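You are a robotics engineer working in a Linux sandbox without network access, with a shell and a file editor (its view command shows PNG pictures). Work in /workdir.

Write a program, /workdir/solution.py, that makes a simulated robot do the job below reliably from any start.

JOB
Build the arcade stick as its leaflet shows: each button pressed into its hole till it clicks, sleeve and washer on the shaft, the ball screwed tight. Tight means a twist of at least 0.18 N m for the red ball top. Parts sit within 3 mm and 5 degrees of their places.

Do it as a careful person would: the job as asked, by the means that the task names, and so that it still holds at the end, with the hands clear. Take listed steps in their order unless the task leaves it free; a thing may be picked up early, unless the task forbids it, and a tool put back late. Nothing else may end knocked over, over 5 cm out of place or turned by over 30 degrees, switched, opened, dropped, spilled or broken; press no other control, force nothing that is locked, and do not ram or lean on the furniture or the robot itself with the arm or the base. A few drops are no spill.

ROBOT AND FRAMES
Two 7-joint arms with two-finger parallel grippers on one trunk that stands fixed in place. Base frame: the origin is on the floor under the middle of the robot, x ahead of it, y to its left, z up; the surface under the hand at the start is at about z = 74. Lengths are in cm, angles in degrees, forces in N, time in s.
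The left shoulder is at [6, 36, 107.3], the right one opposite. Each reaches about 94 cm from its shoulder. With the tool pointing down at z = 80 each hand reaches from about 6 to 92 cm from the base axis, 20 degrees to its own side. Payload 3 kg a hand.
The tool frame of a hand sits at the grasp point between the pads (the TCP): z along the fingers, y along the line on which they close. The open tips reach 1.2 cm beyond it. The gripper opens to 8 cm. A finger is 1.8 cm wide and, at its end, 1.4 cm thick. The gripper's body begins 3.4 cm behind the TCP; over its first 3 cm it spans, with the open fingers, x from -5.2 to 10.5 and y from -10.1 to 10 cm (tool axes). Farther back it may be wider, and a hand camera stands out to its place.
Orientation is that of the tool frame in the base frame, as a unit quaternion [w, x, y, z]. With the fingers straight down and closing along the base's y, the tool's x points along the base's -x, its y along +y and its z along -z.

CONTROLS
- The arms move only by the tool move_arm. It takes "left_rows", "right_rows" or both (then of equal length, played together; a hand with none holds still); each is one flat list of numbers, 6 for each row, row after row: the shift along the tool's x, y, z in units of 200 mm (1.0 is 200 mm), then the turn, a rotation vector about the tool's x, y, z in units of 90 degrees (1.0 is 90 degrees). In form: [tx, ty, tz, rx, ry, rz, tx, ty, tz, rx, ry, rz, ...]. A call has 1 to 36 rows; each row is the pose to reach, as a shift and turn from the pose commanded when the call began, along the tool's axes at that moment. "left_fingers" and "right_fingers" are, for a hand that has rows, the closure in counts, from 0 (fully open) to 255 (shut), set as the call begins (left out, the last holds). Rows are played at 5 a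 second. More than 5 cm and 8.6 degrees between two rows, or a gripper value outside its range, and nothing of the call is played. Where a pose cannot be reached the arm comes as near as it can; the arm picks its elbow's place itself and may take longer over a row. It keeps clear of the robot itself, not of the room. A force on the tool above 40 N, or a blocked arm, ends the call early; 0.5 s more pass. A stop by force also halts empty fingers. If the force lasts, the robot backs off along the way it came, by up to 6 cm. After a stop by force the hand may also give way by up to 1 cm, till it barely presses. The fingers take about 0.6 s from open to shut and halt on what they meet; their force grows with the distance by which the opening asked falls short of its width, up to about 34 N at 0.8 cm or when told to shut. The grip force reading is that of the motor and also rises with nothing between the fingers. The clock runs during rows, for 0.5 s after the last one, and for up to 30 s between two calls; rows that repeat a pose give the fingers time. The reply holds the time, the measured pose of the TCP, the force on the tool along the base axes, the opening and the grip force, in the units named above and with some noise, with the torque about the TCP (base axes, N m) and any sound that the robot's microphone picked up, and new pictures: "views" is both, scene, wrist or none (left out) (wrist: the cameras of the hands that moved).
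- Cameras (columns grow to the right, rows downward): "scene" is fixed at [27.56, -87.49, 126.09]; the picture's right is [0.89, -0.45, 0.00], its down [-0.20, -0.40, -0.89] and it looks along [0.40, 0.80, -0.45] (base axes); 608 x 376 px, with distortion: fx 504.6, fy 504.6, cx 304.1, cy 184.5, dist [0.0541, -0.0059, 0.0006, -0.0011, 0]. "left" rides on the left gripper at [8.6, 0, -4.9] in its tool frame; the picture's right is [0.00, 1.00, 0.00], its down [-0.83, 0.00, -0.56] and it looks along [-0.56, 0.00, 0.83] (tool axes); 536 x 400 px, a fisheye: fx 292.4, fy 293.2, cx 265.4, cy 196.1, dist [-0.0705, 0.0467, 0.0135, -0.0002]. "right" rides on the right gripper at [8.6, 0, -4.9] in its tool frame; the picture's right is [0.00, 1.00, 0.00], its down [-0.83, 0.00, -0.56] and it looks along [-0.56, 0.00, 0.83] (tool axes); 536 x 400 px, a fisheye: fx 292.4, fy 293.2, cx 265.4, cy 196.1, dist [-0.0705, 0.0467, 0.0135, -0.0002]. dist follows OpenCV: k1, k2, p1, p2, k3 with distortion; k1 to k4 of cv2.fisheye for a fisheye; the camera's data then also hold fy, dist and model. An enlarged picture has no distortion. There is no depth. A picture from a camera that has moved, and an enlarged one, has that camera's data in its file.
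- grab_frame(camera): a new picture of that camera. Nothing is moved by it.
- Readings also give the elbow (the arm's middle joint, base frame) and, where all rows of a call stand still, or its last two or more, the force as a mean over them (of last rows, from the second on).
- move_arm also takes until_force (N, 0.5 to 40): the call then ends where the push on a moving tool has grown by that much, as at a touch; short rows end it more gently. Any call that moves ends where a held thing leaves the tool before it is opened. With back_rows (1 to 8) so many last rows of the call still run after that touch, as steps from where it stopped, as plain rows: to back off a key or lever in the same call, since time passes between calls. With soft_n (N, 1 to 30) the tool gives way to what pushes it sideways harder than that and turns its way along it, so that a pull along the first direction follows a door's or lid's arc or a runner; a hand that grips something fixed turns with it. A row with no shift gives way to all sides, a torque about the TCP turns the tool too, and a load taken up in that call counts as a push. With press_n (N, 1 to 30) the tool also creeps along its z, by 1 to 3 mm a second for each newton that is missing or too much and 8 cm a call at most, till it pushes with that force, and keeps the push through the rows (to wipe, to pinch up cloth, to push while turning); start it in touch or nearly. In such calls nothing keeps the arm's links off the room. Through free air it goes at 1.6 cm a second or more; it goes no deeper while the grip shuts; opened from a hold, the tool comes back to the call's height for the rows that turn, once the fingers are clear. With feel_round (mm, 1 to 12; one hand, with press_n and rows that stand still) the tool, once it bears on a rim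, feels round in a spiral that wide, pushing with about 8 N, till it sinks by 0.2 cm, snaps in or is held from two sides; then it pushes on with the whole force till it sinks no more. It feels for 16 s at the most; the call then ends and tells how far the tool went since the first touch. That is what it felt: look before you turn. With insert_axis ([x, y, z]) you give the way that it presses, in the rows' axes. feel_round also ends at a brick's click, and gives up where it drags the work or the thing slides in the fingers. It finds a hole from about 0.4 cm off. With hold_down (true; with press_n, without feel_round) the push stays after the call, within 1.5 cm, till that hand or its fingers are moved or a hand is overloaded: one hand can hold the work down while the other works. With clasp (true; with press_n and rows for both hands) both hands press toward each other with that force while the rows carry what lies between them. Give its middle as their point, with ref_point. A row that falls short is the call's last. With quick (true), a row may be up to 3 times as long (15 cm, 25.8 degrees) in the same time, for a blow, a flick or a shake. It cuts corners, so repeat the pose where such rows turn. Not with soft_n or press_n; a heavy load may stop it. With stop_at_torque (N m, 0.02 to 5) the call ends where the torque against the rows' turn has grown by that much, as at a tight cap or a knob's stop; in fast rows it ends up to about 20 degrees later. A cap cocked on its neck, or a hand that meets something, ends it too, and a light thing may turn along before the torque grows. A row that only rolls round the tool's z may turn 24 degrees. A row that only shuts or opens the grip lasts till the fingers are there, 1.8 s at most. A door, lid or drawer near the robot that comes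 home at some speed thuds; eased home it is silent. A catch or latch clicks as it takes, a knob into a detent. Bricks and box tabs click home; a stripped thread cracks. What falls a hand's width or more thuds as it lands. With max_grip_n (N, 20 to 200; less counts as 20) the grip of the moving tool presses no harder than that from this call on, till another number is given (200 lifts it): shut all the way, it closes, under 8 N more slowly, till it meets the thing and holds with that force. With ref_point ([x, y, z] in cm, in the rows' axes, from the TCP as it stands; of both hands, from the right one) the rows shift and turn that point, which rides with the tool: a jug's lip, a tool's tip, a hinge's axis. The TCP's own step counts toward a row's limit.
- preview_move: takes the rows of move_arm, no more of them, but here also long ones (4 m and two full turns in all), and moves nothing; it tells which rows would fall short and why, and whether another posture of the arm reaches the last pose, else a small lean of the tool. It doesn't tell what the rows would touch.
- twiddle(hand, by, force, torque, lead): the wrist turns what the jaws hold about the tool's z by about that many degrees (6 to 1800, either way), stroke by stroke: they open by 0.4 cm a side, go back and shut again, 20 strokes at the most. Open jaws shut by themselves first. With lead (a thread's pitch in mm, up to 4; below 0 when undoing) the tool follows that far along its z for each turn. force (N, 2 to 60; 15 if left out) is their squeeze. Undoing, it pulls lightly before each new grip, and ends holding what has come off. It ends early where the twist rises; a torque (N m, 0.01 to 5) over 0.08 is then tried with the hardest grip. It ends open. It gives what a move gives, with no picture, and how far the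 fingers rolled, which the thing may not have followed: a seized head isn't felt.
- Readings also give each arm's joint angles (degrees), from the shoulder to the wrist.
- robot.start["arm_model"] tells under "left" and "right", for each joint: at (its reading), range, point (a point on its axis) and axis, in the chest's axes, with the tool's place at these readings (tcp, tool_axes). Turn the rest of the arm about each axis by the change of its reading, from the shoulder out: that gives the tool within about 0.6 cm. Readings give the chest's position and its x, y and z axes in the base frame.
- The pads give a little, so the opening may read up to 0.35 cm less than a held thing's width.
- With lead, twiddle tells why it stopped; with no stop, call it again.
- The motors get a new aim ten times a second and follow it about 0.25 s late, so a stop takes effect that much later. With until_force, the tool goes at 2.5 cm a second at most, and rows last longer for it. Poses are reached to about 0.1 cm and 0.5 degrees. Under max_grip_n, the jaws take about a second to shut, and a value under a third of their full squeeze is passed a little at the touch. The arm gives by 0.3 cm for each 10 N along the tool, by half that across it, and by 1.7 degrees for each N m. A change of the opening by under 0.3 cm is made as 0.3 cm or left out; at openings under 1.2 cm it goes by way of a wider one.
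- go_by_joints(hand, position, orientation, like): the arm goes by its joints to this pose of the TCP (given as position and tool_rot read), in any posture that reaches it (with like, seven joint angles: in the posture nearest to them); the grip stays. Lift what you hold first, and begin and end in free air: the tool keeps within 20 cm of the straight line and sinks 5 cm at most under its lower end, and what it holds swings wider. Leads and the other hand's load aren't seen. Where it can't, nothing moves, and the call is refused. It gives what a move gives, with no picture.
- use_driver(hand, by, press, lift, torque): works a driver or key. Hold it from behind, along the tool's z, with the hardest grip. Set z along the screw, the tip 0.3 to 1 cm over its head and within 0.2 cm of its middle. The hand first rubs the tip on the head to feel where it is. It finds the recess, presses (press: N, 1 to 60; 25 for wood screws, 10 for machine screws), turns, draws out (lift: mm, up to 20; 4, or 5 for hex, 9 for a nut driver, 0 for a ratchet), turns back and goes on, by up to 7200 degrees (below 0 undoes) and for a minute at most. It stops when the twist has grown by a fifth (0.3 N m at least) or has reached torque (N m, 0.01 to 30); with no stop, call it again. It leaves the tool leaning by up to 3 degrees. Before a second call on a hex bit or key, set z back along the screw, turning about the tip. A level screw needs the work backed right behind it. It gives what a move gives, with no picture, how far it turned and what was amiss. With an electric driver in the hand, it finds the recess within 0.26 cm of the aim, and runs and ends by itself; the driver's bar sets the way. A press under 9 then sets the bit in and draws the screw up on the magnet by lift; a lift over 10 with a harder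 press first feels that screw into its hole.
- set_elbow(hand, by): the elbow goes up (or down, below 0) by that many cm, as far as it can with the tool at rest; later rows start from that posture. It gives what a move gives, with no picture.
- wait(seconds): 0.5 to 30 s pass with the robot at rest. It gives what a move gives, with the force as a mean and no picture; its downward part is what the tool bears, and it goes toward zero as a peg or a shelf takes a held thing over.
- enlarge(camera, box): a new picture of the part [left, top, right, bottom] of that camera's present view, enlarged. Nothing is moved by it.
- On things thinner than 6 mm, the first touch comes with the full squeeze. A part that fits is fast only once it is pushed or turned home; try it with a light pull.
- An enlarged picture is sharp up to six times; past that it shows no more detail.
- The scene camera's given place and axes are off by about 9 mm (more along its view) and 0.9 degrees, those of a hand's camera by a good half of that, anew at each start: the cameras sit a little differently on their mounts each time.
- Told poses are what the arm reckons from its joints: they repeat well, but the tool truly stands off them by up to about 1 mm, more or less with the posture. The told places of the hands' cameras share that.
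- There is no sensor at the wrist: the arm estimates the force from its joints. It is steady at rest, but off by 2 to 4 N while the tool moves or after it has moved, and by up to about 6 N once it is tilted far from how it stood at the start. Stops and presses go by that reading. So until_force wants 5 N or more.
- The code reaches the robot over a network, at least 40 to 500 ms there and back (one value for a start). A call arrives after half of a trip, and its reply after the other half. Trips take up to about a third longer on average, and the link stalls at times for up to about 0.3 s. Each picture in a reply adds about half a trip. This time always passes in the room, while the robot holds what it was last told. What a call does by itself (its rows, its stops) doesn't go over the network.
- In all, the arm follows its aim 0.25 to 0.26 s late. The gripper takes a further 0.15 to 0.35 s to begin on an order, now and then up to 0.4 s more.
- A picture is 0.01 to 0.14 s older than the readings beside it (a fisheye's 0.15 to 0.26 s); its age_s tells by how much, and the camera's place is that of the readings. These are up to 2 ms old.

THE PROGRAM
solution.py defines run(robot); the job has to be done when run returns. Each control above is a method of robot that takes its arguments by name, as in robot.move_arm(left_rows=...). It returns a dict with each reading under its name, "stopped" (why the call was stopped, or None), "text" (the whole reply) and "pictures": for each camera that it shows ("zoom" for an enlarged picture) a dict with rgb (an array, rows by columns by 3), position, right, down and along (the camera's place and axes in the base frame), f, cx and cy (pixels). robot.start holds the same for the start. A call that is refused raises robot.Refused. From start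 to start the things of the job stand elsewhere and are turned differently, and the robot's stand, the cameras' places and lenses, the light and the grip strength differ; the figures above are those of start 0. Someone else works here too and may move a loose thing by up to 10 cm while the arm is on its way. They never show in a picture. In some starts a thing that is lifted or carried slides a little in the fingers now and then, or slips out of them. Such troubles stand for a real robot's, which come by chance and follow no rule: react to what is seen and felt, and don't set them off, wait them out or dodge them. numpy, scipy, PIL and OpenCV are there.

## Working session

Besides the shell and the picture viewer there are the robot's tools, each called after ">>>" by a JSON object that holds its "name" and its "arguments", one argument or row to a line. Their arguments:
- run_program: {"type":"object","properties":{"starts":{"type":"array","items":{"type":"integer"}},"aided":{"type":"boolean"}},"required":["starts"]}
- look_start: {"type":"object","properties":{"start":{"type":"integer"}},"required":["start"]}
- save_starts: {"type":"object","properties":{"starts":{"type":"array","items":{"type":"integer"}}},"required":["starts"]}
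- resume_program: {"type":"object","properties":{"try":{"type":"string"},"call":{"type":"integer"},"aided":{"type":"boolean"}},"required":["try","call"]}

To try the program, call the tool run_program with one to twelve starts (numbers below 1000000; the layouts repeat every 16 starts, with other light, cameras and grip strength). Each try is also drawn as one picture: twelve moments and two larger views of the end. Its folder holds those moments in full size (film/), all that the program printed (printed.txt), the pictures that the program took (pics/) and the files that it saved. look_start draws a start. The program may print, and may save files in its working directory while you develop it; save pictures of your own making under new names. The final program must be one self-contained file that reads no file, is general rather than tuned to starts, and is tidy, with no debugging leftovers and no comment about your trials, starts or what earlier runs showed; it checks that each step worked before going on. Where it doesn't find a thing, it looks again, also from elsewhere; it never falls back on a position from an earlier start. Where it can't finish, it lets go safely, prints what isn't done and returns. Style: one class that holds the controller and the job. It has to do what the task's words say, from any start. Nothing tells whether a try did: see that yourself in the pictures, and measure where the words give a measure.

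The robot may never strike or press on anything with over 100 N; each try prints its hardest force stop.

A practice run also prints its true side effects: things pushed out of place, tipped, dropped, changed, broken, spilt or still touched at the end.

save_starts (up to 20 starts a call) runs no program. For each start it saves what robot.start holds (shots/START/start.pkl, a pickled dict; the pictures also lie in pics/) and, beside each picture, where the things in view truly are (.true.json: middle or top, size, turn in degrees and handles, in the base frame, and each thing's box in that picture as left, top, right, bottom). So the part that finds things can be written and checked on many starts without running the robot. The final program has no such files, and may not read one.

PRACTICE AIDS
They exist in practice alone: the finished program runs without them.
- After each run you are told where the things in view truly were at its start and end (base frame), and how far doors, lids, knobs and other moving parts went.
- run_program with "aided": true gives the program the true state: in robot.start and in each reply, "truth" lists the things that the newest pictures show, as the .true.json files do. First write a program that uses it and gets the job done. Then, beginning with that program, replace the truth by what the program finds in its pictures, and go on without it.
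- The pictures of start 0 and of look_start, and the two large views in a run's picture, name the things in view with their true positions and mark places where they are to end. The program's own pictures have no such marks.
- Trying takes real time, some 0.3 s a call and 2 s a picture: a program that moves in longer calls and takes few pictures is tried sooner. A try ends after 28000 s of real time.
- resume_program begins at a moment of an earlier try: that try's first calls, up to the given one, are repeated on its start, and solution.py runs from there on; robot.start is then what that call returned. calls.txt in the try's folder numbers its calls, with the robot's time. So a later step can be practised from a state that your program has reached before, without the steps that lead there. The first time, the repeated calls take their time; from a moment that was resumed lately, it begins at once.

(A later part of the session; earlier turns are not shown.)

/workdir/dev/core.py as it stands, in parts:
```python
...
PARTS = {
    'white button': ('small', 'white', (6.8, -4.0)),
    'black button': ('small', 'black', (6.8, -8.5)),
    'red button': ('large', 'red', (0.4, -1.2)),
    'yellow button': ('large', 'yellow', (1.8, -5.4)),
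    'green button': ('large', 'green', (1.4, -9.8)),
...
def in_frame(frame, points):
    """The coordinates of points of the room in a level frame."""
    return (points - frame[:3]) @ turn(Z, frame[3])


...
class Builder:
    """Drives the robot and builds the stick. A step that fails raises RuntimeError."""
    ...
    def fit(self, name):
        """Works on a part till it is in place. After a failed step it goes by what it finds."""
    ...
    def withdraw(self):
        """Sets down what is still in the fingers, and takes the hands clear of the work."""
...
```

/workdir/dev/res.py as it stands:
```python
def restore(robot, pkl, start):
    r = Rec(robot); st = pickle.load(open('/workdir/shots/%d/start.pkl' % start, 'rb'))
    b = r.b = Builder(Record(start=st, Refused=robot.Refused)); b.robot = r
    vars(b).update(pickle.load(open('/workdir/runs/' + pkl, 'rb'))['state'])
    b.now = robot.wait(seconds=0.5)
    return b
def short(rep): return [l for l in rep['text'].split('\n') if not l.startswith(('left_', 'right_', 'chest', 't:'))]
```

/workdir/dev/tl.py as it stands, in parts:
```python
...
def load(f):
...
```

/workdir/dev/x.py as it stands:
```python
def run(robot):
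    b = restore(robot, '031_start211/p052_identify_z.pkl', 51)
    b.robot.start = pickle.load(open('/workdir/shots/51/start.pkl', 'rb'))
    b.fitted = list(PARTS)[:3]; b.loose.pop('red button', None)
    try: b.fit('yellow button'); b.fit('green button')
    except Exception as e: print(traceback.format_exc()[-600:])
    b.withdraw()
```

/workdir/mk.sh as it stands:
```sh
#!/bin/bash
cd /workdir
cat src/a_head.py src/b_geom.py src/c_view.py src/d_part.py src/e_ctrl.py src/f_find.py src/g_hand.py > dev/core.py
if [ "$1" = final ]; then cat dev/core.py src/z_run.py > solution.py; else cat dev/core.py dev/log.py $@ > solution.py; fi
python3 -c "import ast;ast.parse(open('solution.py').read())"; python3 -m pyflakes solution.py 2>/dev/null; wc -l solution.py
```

```bash
cd /workdir && cat src/f_find.py
```

```text
    def track_case(self, hand):
        """Measures anew, from where the camera is, where the case stands. Tells whether it can."""
        view = self.wide(hand)
        view.screens = self.screens(hand, held=True)
        frame, _, agree = fit_case([view], self.case, (0.6, 0.3, 0.15, 0.1), self.fitted)
        if agree < 0.6:
            rough = search_case(view)[1]
            frame, _, agree = fit_case([view], rough, (1, 0.5, 0.25, 0.12), self.fitted)
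        if agree >= 0.6:
            self.case = frame
        return agree >= 0.6

    def measure_leaflet(self, views):
        """Narrows down the room that is left to the leaflet, where the views show its edge."""
        for view in views:
            view.screens.pop()
        contrast, frame = find_leaflet(views, self.board)
        if contrast > 0.05:
            self.leaflet = Record(frame=frame - (0.3, 0, 0, 0), width=LEAFLET_WIDTH + 2)

    # ------------------------------------------------------------ finding the parts

    def seat(self, name):
        """Where the middle of a part is once it is in place."""
        kind, _, place = PARTS[name]
        return on_frame(self.case, (*place, SHAPES[kind].seat))

    def in_place(self, thing):
        """Whether a part sits in its hole or on the shaft, be it not yet pressed or screwed."""
        x, y, z = thing.centre - self.seat(thing.name)
        highest = 0.25 if thing.kind in ('sleeve', 'washer') else 0.9
        return np.hypot(x, y) < 0.35 and -0.4 < z < highest and thing.axis[2] > 0.975

    def floors(self, point):
        """The heights that a part near this point may rest on."""
        floors = []
        for frame, half in [(self.case, CASE_HALF), (self.board, BOARD_HALF)]:
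            inside = np.min(half - np.abs(in_frame(frame, point)[:2]))
            if inside > -1.2:
                floors.append(frame[2])
            if inside > 1.2:
                return floors
        return floors + [TABLE]

    def guesses(self, kind, eye, point, poses_on):
        """The poses that a part may have that is seen in the direction of the point."""
        def at_height(z):
            return eye + (point - eye) * (z - eye[2]) / (point[2] - eye[2])

        guesses = []
        for floor in (self.case[2], self.board[2], TABLE):
            spot = at_height(floor + SHAPES[kind].half)
            if floor in self.floors(spot):
                guesses += poses_on(kind, spot, floor)
        if kind in HOLE_RADIUS:
            hooks = [self.seat(name) + 0.1 * Z for name in PARTS
                     if PARTS[name][0] in HOLE_RADIUS and name not in self.fitted]
        else:
            hooks = [self.seat(kind)]
        if kind == 'washer':
            hooks += [on_frame(self.board, (*peg, PEG_SHOULDER)) for peg in PEGS]
        for hook in hooks:
            if off_line(hook + Z / 2, eye, point) < 2.5:
                facing = (eye - hook) * (1, 1, 0)
                guesses += [make_guess(hook + lift * Z, 0, 0, (0.3, 0.3, 0.5, 5, 5, 1), facing)
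                            for lift in (0, 1.5)]
        return guesses

    def is_mistaken(self, view, fit, colour):
        """Whether a part of that colour that is in place already explains the view better."""
        for name in self.fitted:
            seat = self.seat(name)
            if PARTS[name][1] == colour and off_line(seat, view.eye, fit.centre) < 1.2:
                seated = make_guess(seat, 0, 0, (0.2, 0.2, 0.1, 1, 1, 1))
                seated.kind = PARTS[name][0]
                if fit_part(view, seated).score > fit.score:
                    return True
        return False

    def has_moved(self, hand, thing):
        """Whether the camera shows that a part has left the place where it was seen."""
        view = self.close_up(hand, thing.centre, 4)
        guess = make_guess(thing.centre, angle_between(thing.axis, Z), heading_of(thing.axis),
                           (0.3, 0.3, 0.1, 1, 1, 3))
        fit = best_fit(view, make_patch(view, thing.centre), thing.kind, [guess])
        if fit.share > 0.5:
            return np.linalg.norm(fit.centre - thing.centre) > 0.5
        coloured, shown = colour_share(view, thing, PARTS[thing.name][1])
        return shown > 0.5 and coloured < 0.3

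    def identify(self, hand, point, colour):
        """Finds in an enlarged view which part of this colour is at the point, and how it lies."""
        view = self.close_up(hand, point, 4)
        patch, best = make_patch(view, point), NOT_SEEN
        for poses_on in (resting_poses, leaning_poses):
            for name, (kind, its_colour, _) in PARTS.items():
                if its_colour == colour and name not in self.fitted:
                    guesses = self.guesses(kind, view.eye, point, poses_on)
                    fit = best_fit(view, patch, kind, guesses)
                    if fit.score > best.score and colour_share(view, fit, colour)[0] > 0.33:
                        best = Record(name=name, **vars(fit))
            if best.share > 0.55:
                break
        if best.share < 0.42 or self.is_mistaken(view, best, colour):
            return None
        if best.kind in ('sleeve', 'washer') and best.axis[2] < 0:
            best.axis = -best.axis
        if best.kind == 'ball':
            best.bore = find_bore(view, best.centre)
            best.axis = Z if best.bore is None else best.bore
        self.loose[best.name], self.last_seen[best.name] = best, best.centre
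        return best

    def known_places(self, colour):
        """The middles of the parts of this colour that are accounted for, and whether all are."""
        names = [name for name in PARTS if PARTS[name][1] == colour]
        places = [self.seat(name) if name in self.fitted else self.loose[name].centre
                  for name in names if name in self.fitted or name in self.loose]
        return places, len(places) == len(names)

    def scan(self, hand, on_plate=False):
        """Brings the list of loose parts up to date with what shows on the table or the plate."""
        view = self.wide(hand)
        for name, thing in list(self.loose.items()):
            coloured, shown = colour_share(view, thing, PARTS[name][1])
            if shown > 0.8 and coloured < 0.15 and np.linalg.norm(thing.centre - view.eye) < 35:
                del self.loose[name]
        middle = np.append(self.board[:2], 0.5 + (self.case[2] if on_plate else TABLE))
        grid = flat_grid(middle, X, Y, np.arange(-36, 36, 0.25), np.arange(-62, 62, 0.25))
        shown = visible(view, grid) & (np.linalg.norm(grid - view.eye, axis=2) < 46)
        images = dict.fromkeys(COLOURS, colours_at(view, grid))
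        holes = []
        if on_plate:
            shown &= np.all(np.abs(in_frame(self.case, grid)[..., :2]) < CASE_HALF + 1, axis=2)
            images['white'] = images['white'] * 100 / np.percentile(images['white'][shown], 65)
            holes = [on_frame(self.case, place) for _, _, place in PARTS.values()]
        for colour, image in images.items():
            if self.known_places(colour)[1]:
                continue
            for spot in colour_spots(grid, image, shown, colour):
                places, complete = self.known_places(colour)
                places += holes if colour == 'black' else []
                if not complete and all(off_line(place, view.eye, spot) > 2 for place in places):
                    sight = spot - view.eye
                    self.identify(hand, spot + 1.2 * sight / sight[2], colour)

    def search(self, names):
        """Looks over the table, from one place after another, till these parts are found."""
        stops = [on_frame(self.board, point) for point in SEARCH_POINTS]
        lead = self.last_seen.get(names[0])
        if lead is not None:
            stops = [lead] + sorted(stops, key=lambda stop: np.linalg.norm(stop - lead))
        for stop in stops:
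            if all(name in self.loose for name in names):
                break
            hand = 'left' if stop[1] > 0 else 'right'
            self.look_at(hand, stop, 27, 75, opening=8)
            self.scan(hand)
            if self.case[2] in self.floors(stop) and self.track_case(hand):
                self.scan(hand, on_plate=True)

    def inspect(self, name):
        """Looks at a part from close by, from where it is best taken. Gives hand and part."""
        for _ in range(8):
            self.search([name])
            if name not in self.loose:
                break
            thing = self.loose[name]
            if self.in_place(thing):
                hand, bearing = self.hand_for_seat(thing), None
            else:
                grasp = self.plan_grasp(thing, SIDE)
                nudged = (grasp.weak or self.misses > 1) and self.nudge(thing)
                if nudged or grasp is NO_PLAN:
                    del self.loose[name]
                    continue
                hand, bearing = grasp.hand, grasp.pose[3] + 180
            self.look_at(hand, thing.centre, 15, 58, bearing, 5)
            self.scan(hand)
            if self.loose.get(name) is thing:
                del self.loose[name]
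                seen = self.identify(hand, thing.centre, PARTS[name][1])
                if seen and seen.name == name:
                    return hand, seen
        raise RuntimeError('it is not to be found within reach')

    def look_for_bore(self, hand, ball):
        """Looks at the ball from all sides till the bore shows. If it doesn't, it is below."""
        bearing = self.pose(hand)[3] + 180
        for step in (0, 90, 180, 270):
            if ball.bore is not None:
                break
            self.look_at(hand, ball.centre, 15, 38, bearing - SIDE[hand] * step)
            ball = self.identify(hand, ball.centre, 'red')
            if not ball or ball.name != 'ball':
                raise RuntimeError('it is no longer where it was')
        return ball

    def show_bore(self):
        """Holds the ball sideways for the other camera to measure where its bore points."""
        held, hand = self.held, self.held.hand
        point = on_frame(self.board, (FREE_STRIP + 3, 4 * SIDE[hand], 12))
        sideways = poses_with(point, held.centre, [90.0, -90.0], SIDE[hand] * np.array([74, -74]))
        self.go_to_best(hand, sideways, np.zeros(2))
        self.check_grip()
        poses, eyes, cost = self.viewpoints(OTHER[hand], point, 20, (-60, -55, -45))
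        askew = angle_between(eyes - point, tool_axes(self.pose(hand))[:, 2])
        self.go_to_best(OTHER[hand], poses, cost + askew / 3, 8)
        view = self.close_up(OTHER[hand], point, 4)
        guess = make_guess(point, 0, 0, (0.3, 0.3, 0.3, 1, 1, 1), point - view.eye)
        fit = best_fit(view, make_patch(view, point), 'ball', [guess])
        axis = find_bore(view, fit.centre) if fit.share > 0.4 else None
        held.sure = axis is not None
        if held.sure:
            held.axis = axis @ tool_axes(self.pose(hand))
```

```bash
cd /workdir && cat src/g_hand.py src/z_run.py
```

```text
    # ------------------------------------------------------------ planning

    def mount_poses(self, name, centre, pitch, roll=0.0):
        """Poses that set a part in its place, given its middle in the tool frame, with costs."""
        heights = np.array(SHAPES[PARTS[name][0]].let_go)
        yaw, height = combinations(YAWS, heights)
        points = on_frame(self.case, PARTS[name][2]) + height[:, None] * Z
        cost = 4 * (height - heights[0]) / (np.ptp(heights) + 0.2) + (pitch / 22) ** 2
        return poses_with(points, centre, yaw, pitch, roll), cost

    def cost_of_mounting(self, hand, thing):
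        """For each of PITCHES, the cost of setting the part in its place with a usual grip."""
        shape, costs = SHAPES[thing.kind], []
        for pitch in PITCHES:
            axis = tool_axes(np.array([0, 0, 0, 0, pitch, 0])).T @ Z
            poses, cost = self.mount_poses(thing.name, 0.5 * Z - shape.grip * axis, pitch)
            cost += 0 if abs(pitch) <= shape.lean else np.inf
            costs.append(self.choose(hand, poses, cost, 2 * shape.radius + 0.6, spare=thing)[1])
        return np.minimum(costs, 99)

    def grasps(self, thing):
        """The ways to take a part: pose, opening, cost, and the pitch that then sets it upright."""
        shape, axis = SHAPES[thing.kind], thing.axis
        slant = np.hypot(*axis[:2])
        yaws = YAWS if slant < 0.12 else heading_of(axis) + np.arange(-360, 361, 90)
        yaw, pitch, across, depth, room, end = combinations(
            yaws[np.abs(yaws) < 225], PITCHES, shape.across, shape.depths, (0.7, 1.3),
            (1, -1) if thing.kind == 'sleeve' and slant > 0.7 else (1,))
        ahead = np.stack([np.cos(np.radians(yaw)), np.sin(np.radians(yaw))], axis=1) @ axis[:2]
        upright = wrap(pitch - np.degrees(np.arctan2(end * ahead, end * axis[2])))
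        by_ends = (slant >= 0.12) & (np.abs(ahead) < 0.5 * slant)
        station = np.where(by_ends, 0, end * (-0.6 if axis[2] < -0.5 else shape.grip))
        in_tool = np.stack([across, 0 * across, depth], axis=1)
        poses = poses_with(thing.centre + station[:, None] * axis, in_tool, yaw, pitch)
        cost = 1.5 * np.abs(across) + 1.2 * (1.3 - room) + (pitch / 40) ** 2
        cost += 5 * (depth - shape.depths[0]) ** 2 + 25 * np.maximum(depth - 1.3, 0)
        if thing.kind in HOLE_RADIUS and axis[2] < -0.5:
            flange = in_tool + (shape.grip + 0.6) * axis @ tool_axes(poses)
            cost[(np.abs(flange[:, 0]) < 1.2) & (flange[:, 2] < 1.5)] = np.inf
        if thing.kind in HOLE_RADIUS and axis[2] < 0.7:
            cost[depth > np.where(by_ends | (axis[2] < -0.5), 1.35, 0.95)] = np.inf
        if slant < 0.95 or thing.kind == 'ball':
            cost[by_ends] = np.inf
        size = 2 * np.where(by_ends, height_over_floor(thing.kind, slant) + 0.1, shape.radius)
        return Record(poses=poses, opening=size + room, cost=cost, size=size,
                      weak=(depth > 1.35) & (thing.kind in HOLE_RADIUS),
                      upright=np.where(by_ends, 999, upright), axes=end[:, None] * axis)

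    def plan_grasp(self, thing, hands):
        """The best grasp with what has to follow it: setting the part in, or down to regrip."""
        ways, best = self.grasps(thing), NO_PLAN
        left_over = np.abs(ways.upright - np.clip(ways.upright, -28, 48))
        regrip = np.interp(left_over, (0, 15, 30, 95, 115, 180, 181), (14, 16, 30, 33, 45, 50, 40))
        nearest_pitch = np.searchsorted(np.append(PITCHES - 2.5, PITCHES[-1] + 2.5), ways.upright)
        for hand in hands:
            mount = np.pad(self.cost_of_mounting(hand, thing), 1, constant_values=99)
            cost = ways.cost + np.minimum(mount[nearest_pitch], regrip) + (hand != self.active)
            index, lowest = self.choose(hand, ways.poses, cost, ways.opening, spare=thing)
            if lowest < best.cost:
                best = Record(hand=hand, cost=lowest, pose=ways.poses[index], axis=ways.axes[index],
                              opening=ways.opening[index], size=ways.size[index],
                              weak=ways.weak[index])
        return best

    def plan_nudge(self, thing):
        """The best push for a part that can't be taken: toward the open at an end of the case.

        It is made with the shut fingers, or with one of the open fingers, which reaches deeper.
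        """
        x, y, radius, top = standing_room(thing)
        heading, yaw, pitch, roll, below, opening = combinations(
            self.case[3] + np.arange(0, 360, 45), (-180, -90, -15, 0, 15, 90, 180), PITCHES[3:-5],
            range(-30, 31, 10), (0.6, 1.1, 1.7), (0, 8))
        ways = np.stack([np.cos(np.radians(heading)), np.sin(np.radians(heading)), 0 * yaw], axis=1)
        ahead = thing.centre + NUDGE * ways
        in_open = on_frame(self.case, [(3, -27), (3, 27)])
        cost = np.linalg.norm(ahead[:, None, :2] - in_open[:, :2], axis=2).min(axis=1)
        cost += (pitch / 30) ** 2 + (roll / 20) ** 2 - 4 * below + opening / 8
        for box in self.boxes()[:3]:
            cost += 12 * (box_distance(box, ahead) < 0.6)
        for post in self.posts() + list(map(standing_room, self.loose.values())):
            cost += 6 * (post_distance(post, ahead) < radius - 0.5)
        behind = np.stack(np.broadcast_arrays(x, y, top - below), axis=1) - (radius + 1.8) * ways
        tips = 1.2 * Z - (0.59 * opening * np.copysign(1, roll))[:, None] * Y
        poses, best = poses_with(behind, tips, yaw, pitch, roll), NO_PLAN
        for hand in SIDE:
            index, lowest = self.choose(hand, poses, cost, opening)
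            if lowest < best.cost:
                end = poses[index] + np.pad((NUDGE + 2) * ways[index], (0, 3))
                best = Record(hand=hand, cost=lowest, pose=poses[index], end=end,
                              opening=opening[index])
        return best

    def plan_mount(self):
        """The best pose that sets the held part in its place, or None."""
        held, hand = self.held, self.held.hand
        x, y, z = DOWN @ held.axis
        pitch, roll = np.degrees(np.arctan2(-x, np.hypot(y, z))), np.degrees(np.arctan2(y, z))
        if abs(pitch) > SHAPES[held.kind].lean + 4 or abs(roll) > 20 or not held.sure:
            return None
        if held.kind == 'ball':
            if np.hypot(pitch, roll) > 5:
                return None
            pitch = roll = 0
        poses, cost = self.mount_poses(held.name, held.centre, pitch, roll)
        cost += 0.5 * (np.abs(poses[:, 3] - self.pose(hand)[3]) > 5)
        if held.kind == 'ball':
            cost += 20 * (self.slack(hand, poses - 1.2 * QUARTER_TURN) < 0)
        index, lowest = self.choose(hand, poses, cost, self.width(hand) + 0.8, spare=held)
        return poses[index] if lowest < np.inf else None

    def plan_set_down(self):
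        """The best pose that sets the held part on the free table, as upright as can be."""
        held, hand = self.held, self.held.hand
        y, yaw, pitch = combinations(np.arange(-24, 25, 4), YAWS[::2] + 10, PITCHES)
        spots = on_frame(self.board, np.stack([0 * y + FREE_STRIP, y], axis=1))
        poses = poses_with(spots, held.centre, yaw, pitch)
        axes = tool_axes(poses) @ held.axis
        poses[:, 2] += TABLE - self.board[2] + height_over_floor(held.kind, axes[:, 2])
        cost = angle_between(axes, Z) / 4 + 3 * np.abs(axes[:, 0])
        cost += ((pitch - 10) / 30) ** 2 + np.abs(spots[:, 1]) / 12
        for thing in self.loose.values():
            cost += 20 * np.exp(-(np.linalg.norm(spots - thing.centre, axis=1) / 6) ** 2)
        index, lowest = self.choose(hand, poses, cost, self.width(hand) + 1.2, spare=held)
        if lowest == np.inf:
            raise RuntimeError('there is no room to set it down')
        return poses[index]

    def plan_press(self, hand, thing):
        """The best pose with the shut fingers on the cap of a seated button, and its cost."""
        yaw, pitch = combinations(YAWS, np.arange(-25, 31, 5))
        edge = -0.9 * np.clip(pitch / 15, -1, 1)
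        poses = poses_with(on_frame(self.case, (*PARTS[thing.name][2], CAP_HEIGHT)),
                           np.stack([edge, 0 * edge, 1.2 + 0 * edge], axis=1), yaw, pitch)
        index, lowest = self.choose(hand, raised(poses, -0.4), (pitch / 12) ** 2, 0, spare=thing)
        return poses[index], lowest

    def hand_for_seat(self, thing):
        """The hand that gets at a part's place more easily."""
        costs = {hand: self.plan_press(hand, thing)[1] + 3 * (hand != self.active) for hand in SIDE}
        return min(costs, key=costs.get)

    # ------------------------------------------------------------ handling

    def approach(self, hand, plan, above, opening=None):
        """Travels to above the pose that plan() gives, and plans anew where the arm can't."""
        self.use(hand)
        for _ in range(5):
            pose = plan()
            if pose is None or self.travel(hand, pose, opening, above):
                return pose
        self.abandon_way(hand)

    def take_hold(self, hand, thing, axis):
        """Counts a loose part as held, centred between the fingers, and lifts it."""
        pose = self.pose(hand)
        axes = tool_axes(pose)
        self.held = Record(name=thing.name, kind=thing.kind, hand=hand, width=self.width(hand),
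                           centre=(thing.centre - pose[:3]) @ axes * (1, 0, 1), axis=axis @ axes,
                           sure=True)
        del self.loose[thing.name]
        self.rise(hand, 3)
        self.check_grip()

    def pick(self, hand, thing):
        """Takes a loose part, after a last look at it from just above."""
        for _ in range(5):
            grasp = self.plan_grasp(thing, [hand])
            if grasp is NO_PLAN:
                raise RuntimeError('the %s hand has no room to take it' % hand)
            if self.travel(hand, grasp.pose, grasp.opening, 3.2):
                break
        else:
            self.abandon_way(hand)
        if self.has_moved(hand, thing):
            raise RuntimeError('it has been moved')
        if self.lower(hand, grasp.pose, 8) > 0.3:
            self.miss(grasp, 'the fingers met something on their way down')
        if thing.kind == 'washer' and grasp.pose[2] - thing.centre[2] > 1.2:
            self.lower(hand, raised(grasp.pose, -0.55), 5, 0.15)
        self.set_fingers(hand, 0)
        if not 0.6 * grasp.size < self.width(hand) < grasp.size + 0.3:
            self.set_fingers(hand, grasp.opening)
            self.miss(grasp, 'the fingers missed it')
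        self.misses = 0
        self.take_hold(hand, thing, grasp.axis)

    def miss(self, grasp, why):
        """Fails the step, and sees to it that the next attempt is a different one."""
        self.awkward.append((grasp.hand, grasp.pose))
        self.misses += 1
        raise RuntimeError(why)

    def nudge(self, thing):
        """Pushes a part along with a finger. Tells whether there was a way to do so."""
        for _ in range(3):
            push = self.plan_nudge(thing)
            if push is NO_PLAN:
                break
            self.use(push.hand)
            if not self.travel(push.hand, push.pose, push.opening, 3):
                continue
            if self.lower(push.hand, push.pose, 8) > 0.3:
                self.miss(push, 'the fingers met something on their way down')
            self.glide(push.hand, push.end, 0.3, until_force=8)
            self.rise(push.hand, 3)
            self.last_seen[thing.name] = thing.centre + (push.end - push.pose)[:3] / 2
            self.misses = 0
            return True
        return False

    def pick_ball(self, hand, ball):
        """Takes the ball. Where its bore doesn't show, it goes by how far the ball has rolled."""
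        laid, self.laid_ball = self.laid_ball, None
        rolled = None
        if laid and np.linalg.norm(ball.centre - laid.centre) < 2.5:
            way = np.cross(Z, ball.centre - laid.centre) / SHAPES['ball'].radius
            rolled = Rotation.from_rotvec(way).apply(laid.axis)
        if rolled is None or angle_between(rolled, Z) > 65:
            ball = self.look_for_bore(hand, ball)
        reckoned = ball.bore is None and rolled is not None and angle_between(rolled, Z) > 20
        if reckoned:
            ball.axis = rolled
        self.pick(hand, ball)
        self.held.sure = not reckoned

    def check_grip(self):
        """Notices when the part has left the fingers."""
        if self.held and self.width(self.held.hand) < 0.5 * self.held.width:
            point = self.pose(self.held.hand)[:3]
            self.last_seen[self.held.name] = np.append(point[:2], self.floors(point)[0] + 1.3)
            self.held = None
            raise RuntimeError('it slipped out of the fingers')

    def look_at_held(self):
        """Measures how the part sits in the fingers."""
        self.check_grip()
        held = self.held
        pose = self.pose(held.hand)
        axes = tool_axes(pose)
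        centre = pose[:3] + axes @ held.centre
        view = self.close_up(held.hand, centre, 3.2)
        view.screens = self.finger_screens(held.hand)
        patch = make_patch(view, centre)
        common = dict(centre=centre, frame=axes, plane=axes[:, 0])
        steady = [Record(axis=axes @ held.axis, leeway=np.array([0.2, 0.15, 0.5, 0.3, 0.3, 0.3]),
                         doubt=0, **common)]
        turned = [Record(axis=axes @ turn(Y, angle) @ held.axis, doubt=4 + abs(angle) / 10,
                         leeway=np.array([0.5, 0.15, 0.5, 3, 15, 3]), **common)
                  for angle in (0, -15, 15, -30, 30, -50, 50) if held.kind != 'ball']
        fit = max((best_fit(view, patch, held.kind, guesses, 1.2) for guesses in (steady, turned)),
                  key=lambda fit: fit.score)
        held.sure &= fit.share > 0.4
        if held.sure:
            held.centre, held.axis = (fit.centre - pose[:3]) @ axes, fit.axis @ axes

    def release(self):
        """Counts the held part as a loose one again, and returns it."""
        held, self.held = self.held, None
        pose = self.pose(held.hand)
        axes = tool_axes(pose)
        thing = Record(name=held.name, kind=held.kind, centre=pose[:3] + axes @ held.centre,
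                       axis=axes @ held.axis)
        self.loose[held.name], self.last_seen[held.name] = thing, thing.centre
        return thing

    def draw_off(self, hand, room):
        """Opens the fingers by so much and lifts them clear."""
        self.set_fingers(hand, self.width(hand) + room)
        self.rise(hand, 3.5)

    def set_down(self):
        """Lays the held part on the table, to be taken again with a better grip."""
        hand = self.held.hand
        self.approach(hand, self.plan_set_down, 2)
        self.look_at_held()
        pose = self.approach(hand, self.plan_set_down, 1)
        self.lower(hand, raised(pose, -0.05 if self.held.sure else -0.6), 6)
        self.check_grip()
        sure, thing = self.held.sure, self.release()
        self.draw_off(hand, 1.2)
        if thing.kind == 'ball':
            self.laid_ball = thing if sure else None
        else:
            lying = SHAPES[thing.kind].lying
            tilt = lying[0] if lying and angle_between(thing.axis, Z) > 30 else 0
            thing.axis = turn(Z, heading_of(thing.axis)) @ turn(Y, tilt) @ Z

    def rim_height(self, pose):
        """The tool's height at which the held part is level with its hole or the shaft's tip."""
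        held = self.held
        rim = self.case[2] + (0 if held.kind in HOLE_RADIUS else SHAFT_HEIGHT)
        return rim + SHAPES[held.kind].half - (tool_axes(pose) @ held.centre)[2]

    def line_up(self):
        """Holds the part just over its place and measures it. Gives the pose that sets it in."""
        pose = self.plan_mount()
        if pose is None:
            return None
        if not self.travel(self.held.hand, pose, None, self.rim_height(pose) + 1 - pose[2]):
            raise RuntimeError('the arm does not reach its place')
        self.look_at_held()
        return self.plan_mount()

    def touch(self, pose, offset):
        """Lowers the held part toward the pose, shifted by the offset. Tells how far it sank."""
        hand, here = self.held.hand, self.pose(self.held.hand)
        pose = pose + np.append(offset, np.zeros(4))
        rim = self.rim_height(pose)
        over = [raised(corner, rim + 0.6 - corner[2]) for corner in (here, pose)]
        self.play(hand, interpolate([here, *over], 0.8))
        self.lower(hand, pose, *SHAPES[self.held.kind].push)
        self.check_grip()
        return rim - self.pose(hand)[2]

    def catch_thread(self):
        """Gives the held ball a quarter turn under a light push. Tells if it resists a pull."""
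        hand = self.held.hand
        start = self.pose(hand)
        self.play(hand, interpolate([start, start - QUARTER_TURN]), press_n=4)
        self.glide(hand, raised(self.pose(hand), 0.9), 0.1, until_force=9)
        self.check_grip()
        return self.pose(hand)[2] < start[2] + 0.25

    def find_thread(self, pose):
        """Touches the shaft with the ball, spot after spot, till the tip slips into its bore."""
        flat = self.touch(pose, (0.45, 0))
        for offset in honeycomb(0.17):
            depth = self.touch(pose, offset)
            flat = min(flat, depth)
            if depth > flat + SHAPES['ball'].taken and self.catch_thread():
                return True
        return False

    def mount(self):
        """Sets the held part into its hole or on the shaft. Tells whether the grip allows that."""
        held = self.held
        if self.approach(held.hand, self.plan_mount, 4) is None:
            return False
        self.check_grip()
        for bearing in (180, 90, 270, None):
            if self.track_case(held.hand):
                break
            if bearing is None:
                raise RuntimeError('the plate is not to be seen')
            self.look_at(held.hand, self.case[:3], 26, 65, bearing)
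        for offset in honeycomb(0.22)[:1 if held.kind == 'ball' else 7]:
            pose = self.line_up()
            if pose is None:
                return False
            if held.kind == 'ball':
                held.sure = self.find_thread(pose)
                if held.sure:
                    return True
            elif self.touch(pose, offset) > SHAPES[held.kind].taken:
                return True
            self.rise(held.hand, 1.5)
        raise RuntimeError('it does not go in')

    def press(self, hand, thing):
        """Presses a button that sits in its hole till it clicks."""
        pose = self.approach(hand, lambda: self.plan_press(hand, thing)[0], 1.6, 0)
        for depth in (0.85, 1.25):
            if not self.snapped:
                self.lower(hand, raised(pose, -depth), 30)
        self.rise(hand, 4)
        if not self.snapped:
            raise RuntimeError('it does not click')

    def twiddle(self, hand, by, torques):
        """Turns the ball on its thread, once for each torque, till it stops. Tells why it did."""
        for torque in torques:
            self.note(self.robot.twiddle(hand=hand, by=by, force=20, torque=torque,
                                         lead=np.sign(by) * THREAD_PITCH))
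            if self.now['stopped']:
                break
        return self.now['stopped'] or ''

    def screw(self, hand):
        """Turns the ball, which sits on the shaft between the fingers, till it is tight."""
        self.tight = 'rose to the torque' in self.twiddle(hand, 1080, TIGHTENING)
        self.set_fingers(hand, 5)
        self.rise(hand, 4)

    def mend_ball(self, hand, ball):
        """Screws a loose ball on further, and takes off one that is tight before it is down."""
        def plan():
            poses = poses_with(ball.centre, 0.5 * Z, YAWS, 0)
            return poses[self.choose(hand, poses, 0 * YAWS, 5, spare=ball)[0]]

        pose = self.approach(hand, plan, 3.2, 5)
        if self.lower(hand, pose, 8) > 0.3:
            raise RuntimeError('the fingers met something on their way down')
        if not self.tight:
            return self.screw(hand)
        self.tight = False
        if 'still held' in self.twiddle(hand, -1080, [0.6] * 5):
            self.set_fingers(hand, 0)
            ball.centre = ball.centre + (self.pose(hand) - pose)[:3]
            self.take_hold(hand, ball, Z)

    # ------------------------------------------------------------ the job

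    def advance(self, name):
        """Takes the next step with this part. Tells whether it is then in place for good."""
        if not self.held:
            hand, thing = self.inspect(name)
            if self.in_place(thing):
                return self.secure(hand, thing)
            if name == 'ball':
                self.pick_ball(hand, thing)
            else:
                self.pick(hand, thing)
        if name == 'ball' and not self.held.sure:
            self.show_bore()
        self.snapped = self.tight = False
        if not self.mount():
            self.set_down()
            return False
        hand = self.held.hand
        thing = self.release()
        thing.centre, thing.axis = self.seat(name), Z
        if name == 'ball':
            self.screw(hand)
        else:
            self.draw_off(hand, 0.8)
        return False

    def secure(self, hand, thing):
        """Sends a part home that sits in its place. Tells whether it is home."""
        if thing.kind in HOLE_RADIUS:
            self.press(hand, thing)
        elif thing.kind == 'ball':
            if not self.tight or thing.centre[2] > self.seat('ball')[2] + 0.35:
                self.mend_ball(hand, thing)
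                return False
        return True

    def fit(self, name):
        """Works on a part till it is in place. After a failed step it goes by what it finds."""
        self.snapped, troubles = False, 0
        for _ in range(24):
            try:
                if self.advance(name):
                    self.loose.pop(name, None)
                    return self.fitted.append(name)
            except self.troubles as trouble:
                print('%s: %s' % (name, trouble))
                self.back_off()
                troubles += 1
                if troubles == 8:
                    break
        raise RuntimeError('the %s could not be fitted' % name)

    def back_off(self):
        """Lifts the hand off the work after a failed step, and sees whether it holds anything."""
        if self.pose(self.active)[2] < PLATE + 10:
            self.rise(self.active, 4)
        try:
            self.check_grip()
        except RuntimeError as trouble:
            print(trouble)

    def prepare(self):
        """Finds the case, sets up both cameras, and finds the leaflet and the parts."""
        self.find_case()
        views = []
        for hand in ('right', 'left'):
            self.calibrate(hand)
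            self.look_at(hand, on_frame(self.board, (13, 8 * SIDE[hand])), 27, 78)
            views.append(self.wide(hand))
        self.measure_leaflet(views)
        self.search(list(PARTS))

    def withdraw(self):
        """Sets down what is still in the fingers, and takes the hands clear of the work."""
        for _ in range(3):
            try:
                if self.held:
                    self.set_down()
                return self.park(self.active)
            except self.troubles as trouble:
                print('Withdrawing: %s.' % trouble)
                self.back_off()

    def build(self):
        """Does the whole job, and prints what came of it."""
        try:
            self.prepare()
            for name in PARTS:
                self.fit(name)
        except self.troubles as trouble:
            print('Stopped: %s.' % trouble)
        self.withdraw()
        missing = [name for name in PARTS if name not in self.fitted]
        print('Not done: %s.' % ', '.join(missing) if missing else 'The arcade stick is built.')


def run(robot):
    Builder(robot).build()
```

```bash
cd /workdir && sed -n 112,215p src/c_view.py; cat dev/log.py; cat dev/lg.sh; ./mk.sh dev/res.py dev/x.py
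```

```text
    shapes = [ring(place, HOLE_RADIUS[kind], 24) for name, (kind, _, place) in PARTS.items()
              if kind in HOLE_RADIUS and name not in filled]
    arrow = np.array([(3.2, -0.41), (4.02, 0), (3.2, 0.41)])
    return shapes + [SHAFT + arrow @ turn(Z, angle)[:2, :2].T for angle in range(0, 360, 45)]


def plate_edges(filled):
    """Points and tangents, in the case's frame, of edges that are dark on their left."""
    points, tangents = [], []
    for shape in plate_outlines(filled) + [np.array(GREY_PRINT[::-1], float)]:
        for a, b in zip(shape, np.roll(shape, -1, axis=0)):
            count = int(np.linalg.norm(b - a) / 0.8) + 1
            points += [a + (b - a) * (i + 0.5) / count for i in range(count)]
            tangents += [unit(b - a)] * count
    return np.array(points), np.array(tangents)


def plate_image(scale):
    """The plate's brightness seen from above, with rows along x and columns along y."""
    fine = 4 * scale
    image = np.full((2 * CASE_HALF * fine).astype(int), 0.4, np.float32)
    for shape, shade in [(np.array(GREY_PRINT), 1.0)] + [(s, 0.1) for s in plate_outlines()] \
            + [(ring(SHAFT, 1.15, 16), 0.3)]:
        cv2.fillPoly(image, [((shape + CASE_HALF) * fine)[:, ::-1].astype(np.int32)], shade)
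    return cv2.resize(image, None, fx=0.25, fy=0.25, interpolation=cv2.INTER_AREA)


def search_case(view):
    """The frame of the case as this wide view suggests it, and how well the plate's print fits."""
    template, cells = plate_image(2), np.arange(-45, 45, 0.5)
    middle = np.array([65.0, 0.0, PLATE])

    def match(yaw):
        axes = turn(Z, yaw)
        grid = flat_grid(middle, axes[:, 0], axes[:, 1], cells, cells)
        grey = colours_at(view, grid).mean(axis=2)
        grey[~visible(view, grid)] = np.median(grey)
        score, (row, column) = best_match(grey, template)
        return score, np.append(grid[row, column] + axes @ (0.25, 0.25, 0), yaw)

    rough = max(map(match, range(-180, 180, 10)), key=lambda found: found[0])[1][3]
    return max(map(match, rough + np.arange(-6, 7, 2)), key=lambda found: found[0])


def fit_case(views, frame, spans, filled=(), calibrate=False):
    """Fits the plate's edges to the views of one camera, and with calibrate that camera as well.

    Gives the case's frame, the camera's error and the share of the edges in sight that agree.
    """
    points, tangents = plate_edges(filled)
    state = np.zeros(10 if calibrate else 4)
    leeway = np.array([5, 5, 0.02 if calibrate else 0.2, 10, 0.15, 0.15, 0.15, 0.2, 0.2, 0.2])

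    def scene(state):
        cameras = [corrected(view, state[4:]) for view in views] if calibrate else views
        return cameras, on_frame(frame + state[:4], points)

    def misfits(state):
        cameras, world = scene(state)
        return [edge_misfit(camera, world[shown], edges)
                for camera, (shown, edges) in zip(cameras, found)]

    def residuals(state, spread):
        terms = [robust(misfit, edges, spread) for misfit, (_, edges) in zip(misfits(state), found)]
        return np.concatenate(terms + [state / leeway[:len(state)]])

    for span in spans:
        cameras, world = scene(state)
        ways = tangents @ turn(Z, frame[3] + state[3])[:, :2].T
        found = []
        for camera in cameras:
            shown = visible(camera, world)
            if shown.sum() < 30:
                return frame, np.zeros(6), 0.0
            found.append((shown, find_edges(camera, world[shown], ways[shown], span, True)))
        state = least_squares(residuals, state, args=(span / 4,), max_nfev=25).x
    agree = [(np.abs(misfit) < 0.08) & (edges.weight > 0.3)
             for misfit, (_, edges) in zip(misfits(state), found)]
    return frame + state[:4], state[4:], min(share.mean() for share in agree)


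def find_leaflet(views, board):
    """The contrast and the frame of the leaflet's lower edge, where paper meets wood."""
    rows, columns = np.arange(12.5, 27, 0.25), np.arange(-36, 36.1, 0.5)
    window = np.pad(np.ones(int(2 * LEAFLET_WIDTH) + 1), 8, constant_values=-1.0)[None]
    best = -np.inf, None
    for yaw in board[3] + np.arange(-12, 12.5, 1.0):
        axes = turn(Z, yaw)
        grid = flat_grid(np.append(board[:2], TABLE), axes[:, 0], axes[:, 1], rows, columns)
        steps, counts = 0, 1e-6
        for view in views:
            image, shown = colours_at(view, grid), visible(view, grid)
            saturation = np.ptp(image, axis=2) / np.maximum(image.max(axis=2), 45)
            shown = shown[:-2] & shown[2:]
            steps = steps + (saturation[:-2] - saturation[2:] - 0.05) * shown
            counts = counts + shown
        scores = cv2.filter2D(np.clip(steps / counts, -0.1, 0.15), -1, window / window.size,
                              borderType=cv2.BORDER_CONSTANT)
        row, column = np.unravel_index(scores.argmax(), scores.shape)
        if scores.max() > best[0]:
            best = scores.max(), np.append(grid[row + 1, column], yaw)
    return best


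import pickle, time, traceback
np.set_printoptions(precision=2, suppress=True, linewidth=220)
LOG = open('log.txt', 'w')
def log(*a): print(*a, file=LOG, flush=True)
TN = {'sleeve': 'shaft sleeve', 'washer': 'red dust washer', 'ball': 'red ball top'}
def tname(n): return TN.get(n, n.replace(' button', ' arcade button'))
class Rec:
    def __init__(s, robot):
        s.r = robot; s.start = robot.start; s.Refused = robot.Refused; s.tag = ''; s.n = 0; s.b = None; s.truth = {}; s.calls = 0
        s.upd(robot.start)
    def upd(s, rep):
        for t in rep.get('truth') or []: s.truth[t['name']] = t
    def __getattr__(s, k):
        f = getattr(s.r, k)
        def call(**kw):
            rep = f(**kw); s.upd(rep); s.calls += 1
            if k == 'preview_move' and 'every row' not in rep['text']: log('   preview:', rep['text'][:160])
            if k == 'move_arm' and (rep['stopped'] or 'heard' in rep['text']):
                h = 'left' if 'left_rows' in kw else 'right'
                log('   #%d' % s.calls, 'stopped:', rep['stopped'], [l for l in rep['text'].split('\n') if 'heard' in l], np.array(rep[h + '_position']), np.array(rep[h + '_contact_force']), rep[h + '_width'])
            if k == "twiddle": log("   #%d twiddle" % s.calls, rep['stopped'], np.array(rep[kw["hand"] + "_position"]), np.array(rep[kw["hand"] + "_torque"]))
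            if k in ('grab_frame', 'enlarge'):
                h = kw['camera']; b = s.b
                state = {k: v for k, v in vars(b).items() if k not in ('robot', 'now', 'mount', 'cameras', 'troubles')}
                pickle.dump(dict(pic=rep['pictures'][h if k == 'grab_frame' else 'zoom'], truth=rep.get('truth'), hand=h, tag=s.tag, args=getattr(s, 'args', None),
                                 now={k: v for k, v in b.now.items() if k not in ('pictures', 'truth')}, state=state),
                            open('p%03d_%s_%s.pkl' % (s.n, s.tag, 'w' if k == 'grab_frame' else 'z'), 'wb')); s.n += 1
            return rep
        return call
def terr(r, name, c, axis):
    t = r.truth.get(tname(name))
    return '' if not t else 'ERR %s tilt %.0f/%.0f' % (c - t['centre'], angle_between(axis, Z), t['tilt'])
def wrapm(name, after=None):
    f = getattr(Builder, name)
    def g(self, *a, **k):
        r = self.robot; old = r.tag; r.tag = name; r.args = [x for x in a if isinstance(x, (str, np.ndarray))]
        try: out = f(self, *a, **k)
        except Exception as e:
            log('%.0f #%d %s raised %r' % (self.now['t'], r.calls, name, e)); raise
        finally: r.tag = old
        log('%.0f #%d p%d %s' % (self.now['t'], r.calls, r.n - 1, name), after(self, out, *a) if after else '')
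        return out
    setattr(Builder, name, g)
def a_id(b, o, hand, point, colour):
    return '%s none at %s' % (colour, point) if o is None else '%s %s share %.2f score %.0f tilt %.0f hd %.0f %s' % (o.name, o.centre, o.share, o.score, angle_between(o.axis, Z), heading_of(o.axis), terr(b.robot, o.name, o.centre, o.axis))
def a_held(b, o):
    h = b.held; p = b.pose(h.hand); A = tool_axes(p); t = b.robot.truth.get(tname(h.name))
    return '%s sure %s c %s a %s w %.2f %s' % (h.name, h.sure, h.centre, h.axis, b.width(h.hand), terr(b.robot, h.name, p[:3] + A @ h.centre, A @ h.axis))
def a_case(b, o, *a):
    t = b.robot.truth.get('arcade stick case'); return '%s %s' % (b.case, '' if not t else 'ERR %s' % (b.case[:2] - t['centre'][:2]))
for n, a in [('identify', a_id), ('look_at_held', a_held), ('track_case', lambda b, o, *a: '%s %s' % (o, a_case(b, o))), ('calibrate', a_case), ('scan', lambda b, o, h, *a: '%s %d' % (h, len(b.loose))),
             ('measure_leaflet', lambda b, o, v: b.leaflet), ('pick', lambda b, o, h, t: '%s %s %s' % (h, b.pose(h), a_held(b, o))),
             ('touch', lambda b, o, p, off: '%s depth %.2f' % (np.array(off), o)), ('lower', lambda b, o, h, g, f, *a: '%s goal %s short %.2f F %s' % (h, g, o, np.array(b.now[h + '_contact_force']))),
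             ('has_moved', lambda b, o, *a: o), ('catch_thread', lambda b, o: o), ('mount', lambda b, o: o), ('set_down', None), ('press', None), ('fit', lambda b, o, n: '======= %s cpu %.0f' % (n, time.process_time()))]:
    if hasattr(Builder, n): wrapm(n, a)
def run(robot):
    r = Rec(robot); b = r.b = Builder(r)
    try: b.build()
    except Exception: print(traceback.format_exc()[-900:])
    print('t %.0f cpu %.0f' % (b.now['t'], time.process_time()))
for n, a in [('plan_nudge', lambda b, o, t: o), ('show_bore', a_held), ('screw', lambda b, o, h: b.tight)]: wrapm(n, a)
#!/bin/bash
# lg.sh run pattern-after
sed -n "/$2/,\$p" runs/$1/log.txt | sed 's/stopped in row [0-9]* ([a-z]* hand): //; s/; the commanded pose.*got//; s/; the commanded pose is now the measured one//; s/the force on the tool changed by as much as was asked/FORCE/' | grep -v "stopped: FORCE\| scan " | cut -c1-${4:-170} | head -${3:-40}
1868 solution.py
```

>>> {"name": "resume_program", "arguments": {
  "try": "031_start211",
  "call": 161,
  "aided": true
}}

```text
start 211: the program ran to its end; ended at 366 s after 65 calls; force stops 0; side effects: none; picture: runs/032_start211/film.png
truly, at the start (base frame, cm): shaft sleeve middle [66.1, 40.4, 74.6], turned -180.0 degrees; red dust washer middle [71.5, 34.0, 76.5], turned -90.0 degrees; red arcade button middle [57.6, -19.9, 75.3], turned -46.0 degrees; yellow arcade button middle [85.3, 6.5, 75.3], turned 102.0 degrees; green arcade button middle [85.4, -9.8, 75.3], turned -23.0 degrees; blue arcade button middle [65.1, -30.2, 75.6], turned -3.0 degrees; orange arcade button middle [70.3, -16.8, 76.5], turned -5.0 degrees; purple arcade button middle [58.9, -26.2, 75.3], turned 158.0 degrees; white arcade button middle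 [81.6, 43.7, 75.3], turned -140.0 degrees; black arcade button middle [68.3, 43.4, 75.3], turned -143.0 degrees; red ball top middle [53.3, 27.5, 75.7], turned -91.0 degrees; arcade stick case middle [72.0, 6.0, 79.5], turned -90.0 degrees
truly, at the end (base frame, cm): red arcade button middle [72.4, 4.8, 79.7], turned -46.0 degrees; yellow arcade button middle [73.8, 0.6, 79.7], turned 170.0 degrees; green arcade button middle [73.4, -3.8, 79.7], turned -112.0 degrees; blue arcade button middle [65.1, -30.2, 75.6], turned -3.0 degrees; orange arcade button middle [70.3, -16.8, 76.5], turned -5.0 degrees; purple arcade button middle [58.9, -26.2, 75.3], turned 158.0 degrees; white arcade button middle [78.8, 2.0, 79.7], turned -139.0 degrees; black arcade button middle [78.8, -2.5, 79.7], turned -78.0 degrees
```

```bash
cd /workdir && dev/lg.sh 032_start211 "." 70 200 | sed 's/namespace.*pose=array//; s/end=.*//'; cat runs/032_start211/printed.txt
```

```text
264 #4 p1 identify yellow button [85.13  6.44 75.21] share 0.90 score 98 tilt 0 hd 75 ERR [-0.17 -0.06 -0.09] tilt 0/0
270 #8 p3 identify yellow button [85.18  6.5  75.16] share 0.87 score 90 tilt 0 hd 38 ERR [-0.12  0.   -0.14] tilt 0/0
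276 #11 p4 has_moved False
279 #12 p4 lower left goal [  84.82    6.5    77.18 -180.     15.      0.  ] short -0.06 F [ 2.3  1.8 -0.2]
283 #14 p4 pick left [  84.77    6.45   80.16 -179.63   15.06    0.16] yellow button sure True c [-0.16 -0.    2.  ] a [ 0.26  0.   -0.97] w 2.35 ERR [-0.37  0.05 -0.01] tilt 0/5
288 #17 p5 track_case True [71.84  6.01 80.04  0.56] ERR [-0.16  0.01]
290 #20 p6 look_at_held yellow button sure True c [0.05 0.02 2.26] a [ 0.18 -0.03 -0.98] w 2.35 ERR [-0.07 -0.01 -0.2 ] tilt 5/6
295 #22 p6 lower left goal [  73.59    0.17   82.66 -110.     10.4    -1.95] short 0.06 F [ 1.   0.9 -0.2]
295 #22 p6 touch [0. 0.] depth 0.84
295 #22 p6 mount True
302 #28 p8 identify yellow button [73.67  0.59 79.67] share 0.87 score 80 tilt 0 hd 12 ERR [-0.13 -0.01 -0.13] tilt 0/0
   #31 stopped: None ['heard: snap'] [73.7   0.67 82.13] [-5.8  6.6 16.7] 0.0
309 #31 p8 lower left goal [  73.69    0.62   81.19 -100.      0.      0.  ] short 0.94 F [-5.8  6.6 16.7]
310 #32 p8 press 
310 #32 p8 fit ======= yellow button cpu 8
322 #38 p10 identify green button [85.39 -9.87 75.23] share 0.81 score 82 tilt 0 hd 151 ERR [-0.01 -0.07 -0.07] tilt 0/0
327 #41 p11 has_moved False
331 #42 p11 lower right goal [ 84.72  -9.87  77.08 180.    10.     0.  ] short 0.02 F [ 0.5 -0.8 -0.4]
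334 #44 p11 pick right [ 84.74  -9.84  80.09 179.88  10.1   -0.01] green button sure True c [0.29 0.   1.97] a [ 0.17 -0.   -0.98] w 3.16 ERR [-0.02 -0.04 -0.1 ] tilt 0/0
339 #47 p12 track_case True [71.94  6.03 80.18  0.02] ERR [-0.06  0.03]
342 #50 p13 look_at_held green button sure True c [0.29 0.02 1.92] a [ 0.18 -0.   -0.98] w 3.13 ERR [-0.02  0.06 -0.01] tilt 1/1
346 #52 p13 lower right goal [ 73.25  -3.14  82.41 100.    10.64  -0.14] short -0.04 F [ 1.2 -0.6  0.8]
346 #52 p13 touch [0. 0.] depth 0.94
346 #52 p13 mount True
353 #58 p15 identify green button [73.32 -3.79 79.87] share 0.78 score 67 tilt 1 hd 105 ERR [-0.08  0.01  0.07] tilt 1/0
   #61 stopped: None ['heard: snap'] [73.39 -3.74 82.26] [-5.8 -4.2 16.5] 0.0
360 #61 p15 lower right goal [ 73.35  -3.77  81.33 100.     0.     0.  ] short 0.93 F [-5.8 -4.2 16.5]
362 #62 p15 press 
362 #62 p15 fit ======= green button cpu 14
```

```bash
cd /workdir && cat > dev/x.py <<'EOF'
_g = Builder.grasps
def _grasps(self, thing):
    w = _g(self, thing)
    w.weak = np.ones(len(w.weak), bool) & (in_frame(self.case, thing.centre)[0] > 9) & (abs(in_frame(self.case, thing.centre)[1]) < 17) 
    return w
Builder.grasps = _grasps
def run(robot):
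    b = restore(robot, '031_start211/p052_identify_z.pkl', 51)
    b.robot.start = pickle.load(open('/workdir/shots/51/start.pkl', 'rb'))
    b.fitted = list(PARTS)[:3]; b.loose.pop('red button', None)
    try: b.fit('yellow button'); b.fit('green button')
    except Exception as e: print(traceback.format_exc()[-600:])
    b.withdraw()
EOF
./mk.sh dev/res.py dev/x.py
```

```text
1874 solution.py
```

>>> {"name": "resume_program", "arguments": {
  "try": "031_start211",
  "call": 161,
  "aided": true
}}

```text
start 211: the program ran to its end; ended at 2294 s after 831 calls; force stops 0; side effects: none; picture: runs/033_start211/film.png
truly, at the start (base frame, cm): shaft sleeve middle [66.1, 40.4, 74.6], turned -180.0 degrees; red dust washer middle [71.5, 34.0, 76.5], turned -90.0 degrees; red arcade button middle [57.6, -19.9, 75.3], turned -46.0 degrees; yellow arcade button middle [85.3, 6.5, 75.3], turned 102.0 degrees; green arcade button middle [85.4, -9.8, 75.3], turned -23.0 degrees; blue arcade button middle [65.1, -30.2, 75.6], turned -3.0 degrees; orange arcade button middle [70.3, -16.8, 76.5], turned -5.0 degrees; purple arcade button middle [58.9, -26.2, 75.3], turned 158.0 degrees; white arcade button middle [81.6, 43.7, 75.3], turned -140.0 degrees; black arcade button middle [68.3, 43.4, 75.3], turned -143.0 degrees; red ball top middle [53.3, 27.5, 75.7], turned -91.0 degrees; arcade stick case middle [72.0, 6.0, 79.5], turned -90.0 degrees
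truly, at the end (base frame, cm): shaft sleeve middle [66.1, 40.4, 74.6], turned -180.0 degrees; red dust washer middle [71.5, 34.0, 76.5], turned -90.0 degrees; red arcade button middle [72.4, 4.8, 79.7], turned -46.0 degrees; yellow arcade button middle [85.3, -1.0, 75.3], turned 102.0 degrees; green arcade button middle [85.4, -9.8, 75.3], turned -23.0 degrees; blue arcade button middle [65.1, -30.2, 75.6], turned -3.0 degrees; orange arcade button middle [70.3, -16.8, 76.5], turned -5.0 degrees; purple arcade button middle [58.9, -26.2, 75.3], turned 158.0 degrees; white arcade button middle [78.8, 2.0, 79.7], turned -139.0 degrees; black arcade button middle [78.8, -2.5, 79.7], turned -78.0 degrees; red ball top middle [53.3, 27.5, 75.7], turned -91.0 degrees
yellow button: it is not to be found within reach
yellow button: it is not to be found within reach
yellow button: it is not to be found within reach
yellow button: it is not to be found within reach
yellow button: it is not to be found within reach
yellow button: it is not to be found within reach
yellow button: it is not to be found within reach
yellow button: it is not to be found within reach
Traceback (most recent call last):
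  File "solution.py", line 1872, in run
    try: b.fit('yellow button'); b.fit('green button')
         ~~~~~^^^^^^^^^^^^^^^^^
  File "solution.py", line 1830, in g
    try: out = f(self, *a, **k)
               ~^^^^^^^^^^^^^^^
  File "solution.py", line 1750, in fit
    raise RuntimeError('the %s could not be fitted' % name)
RuntimeError: the yellow button could not be fitted
```

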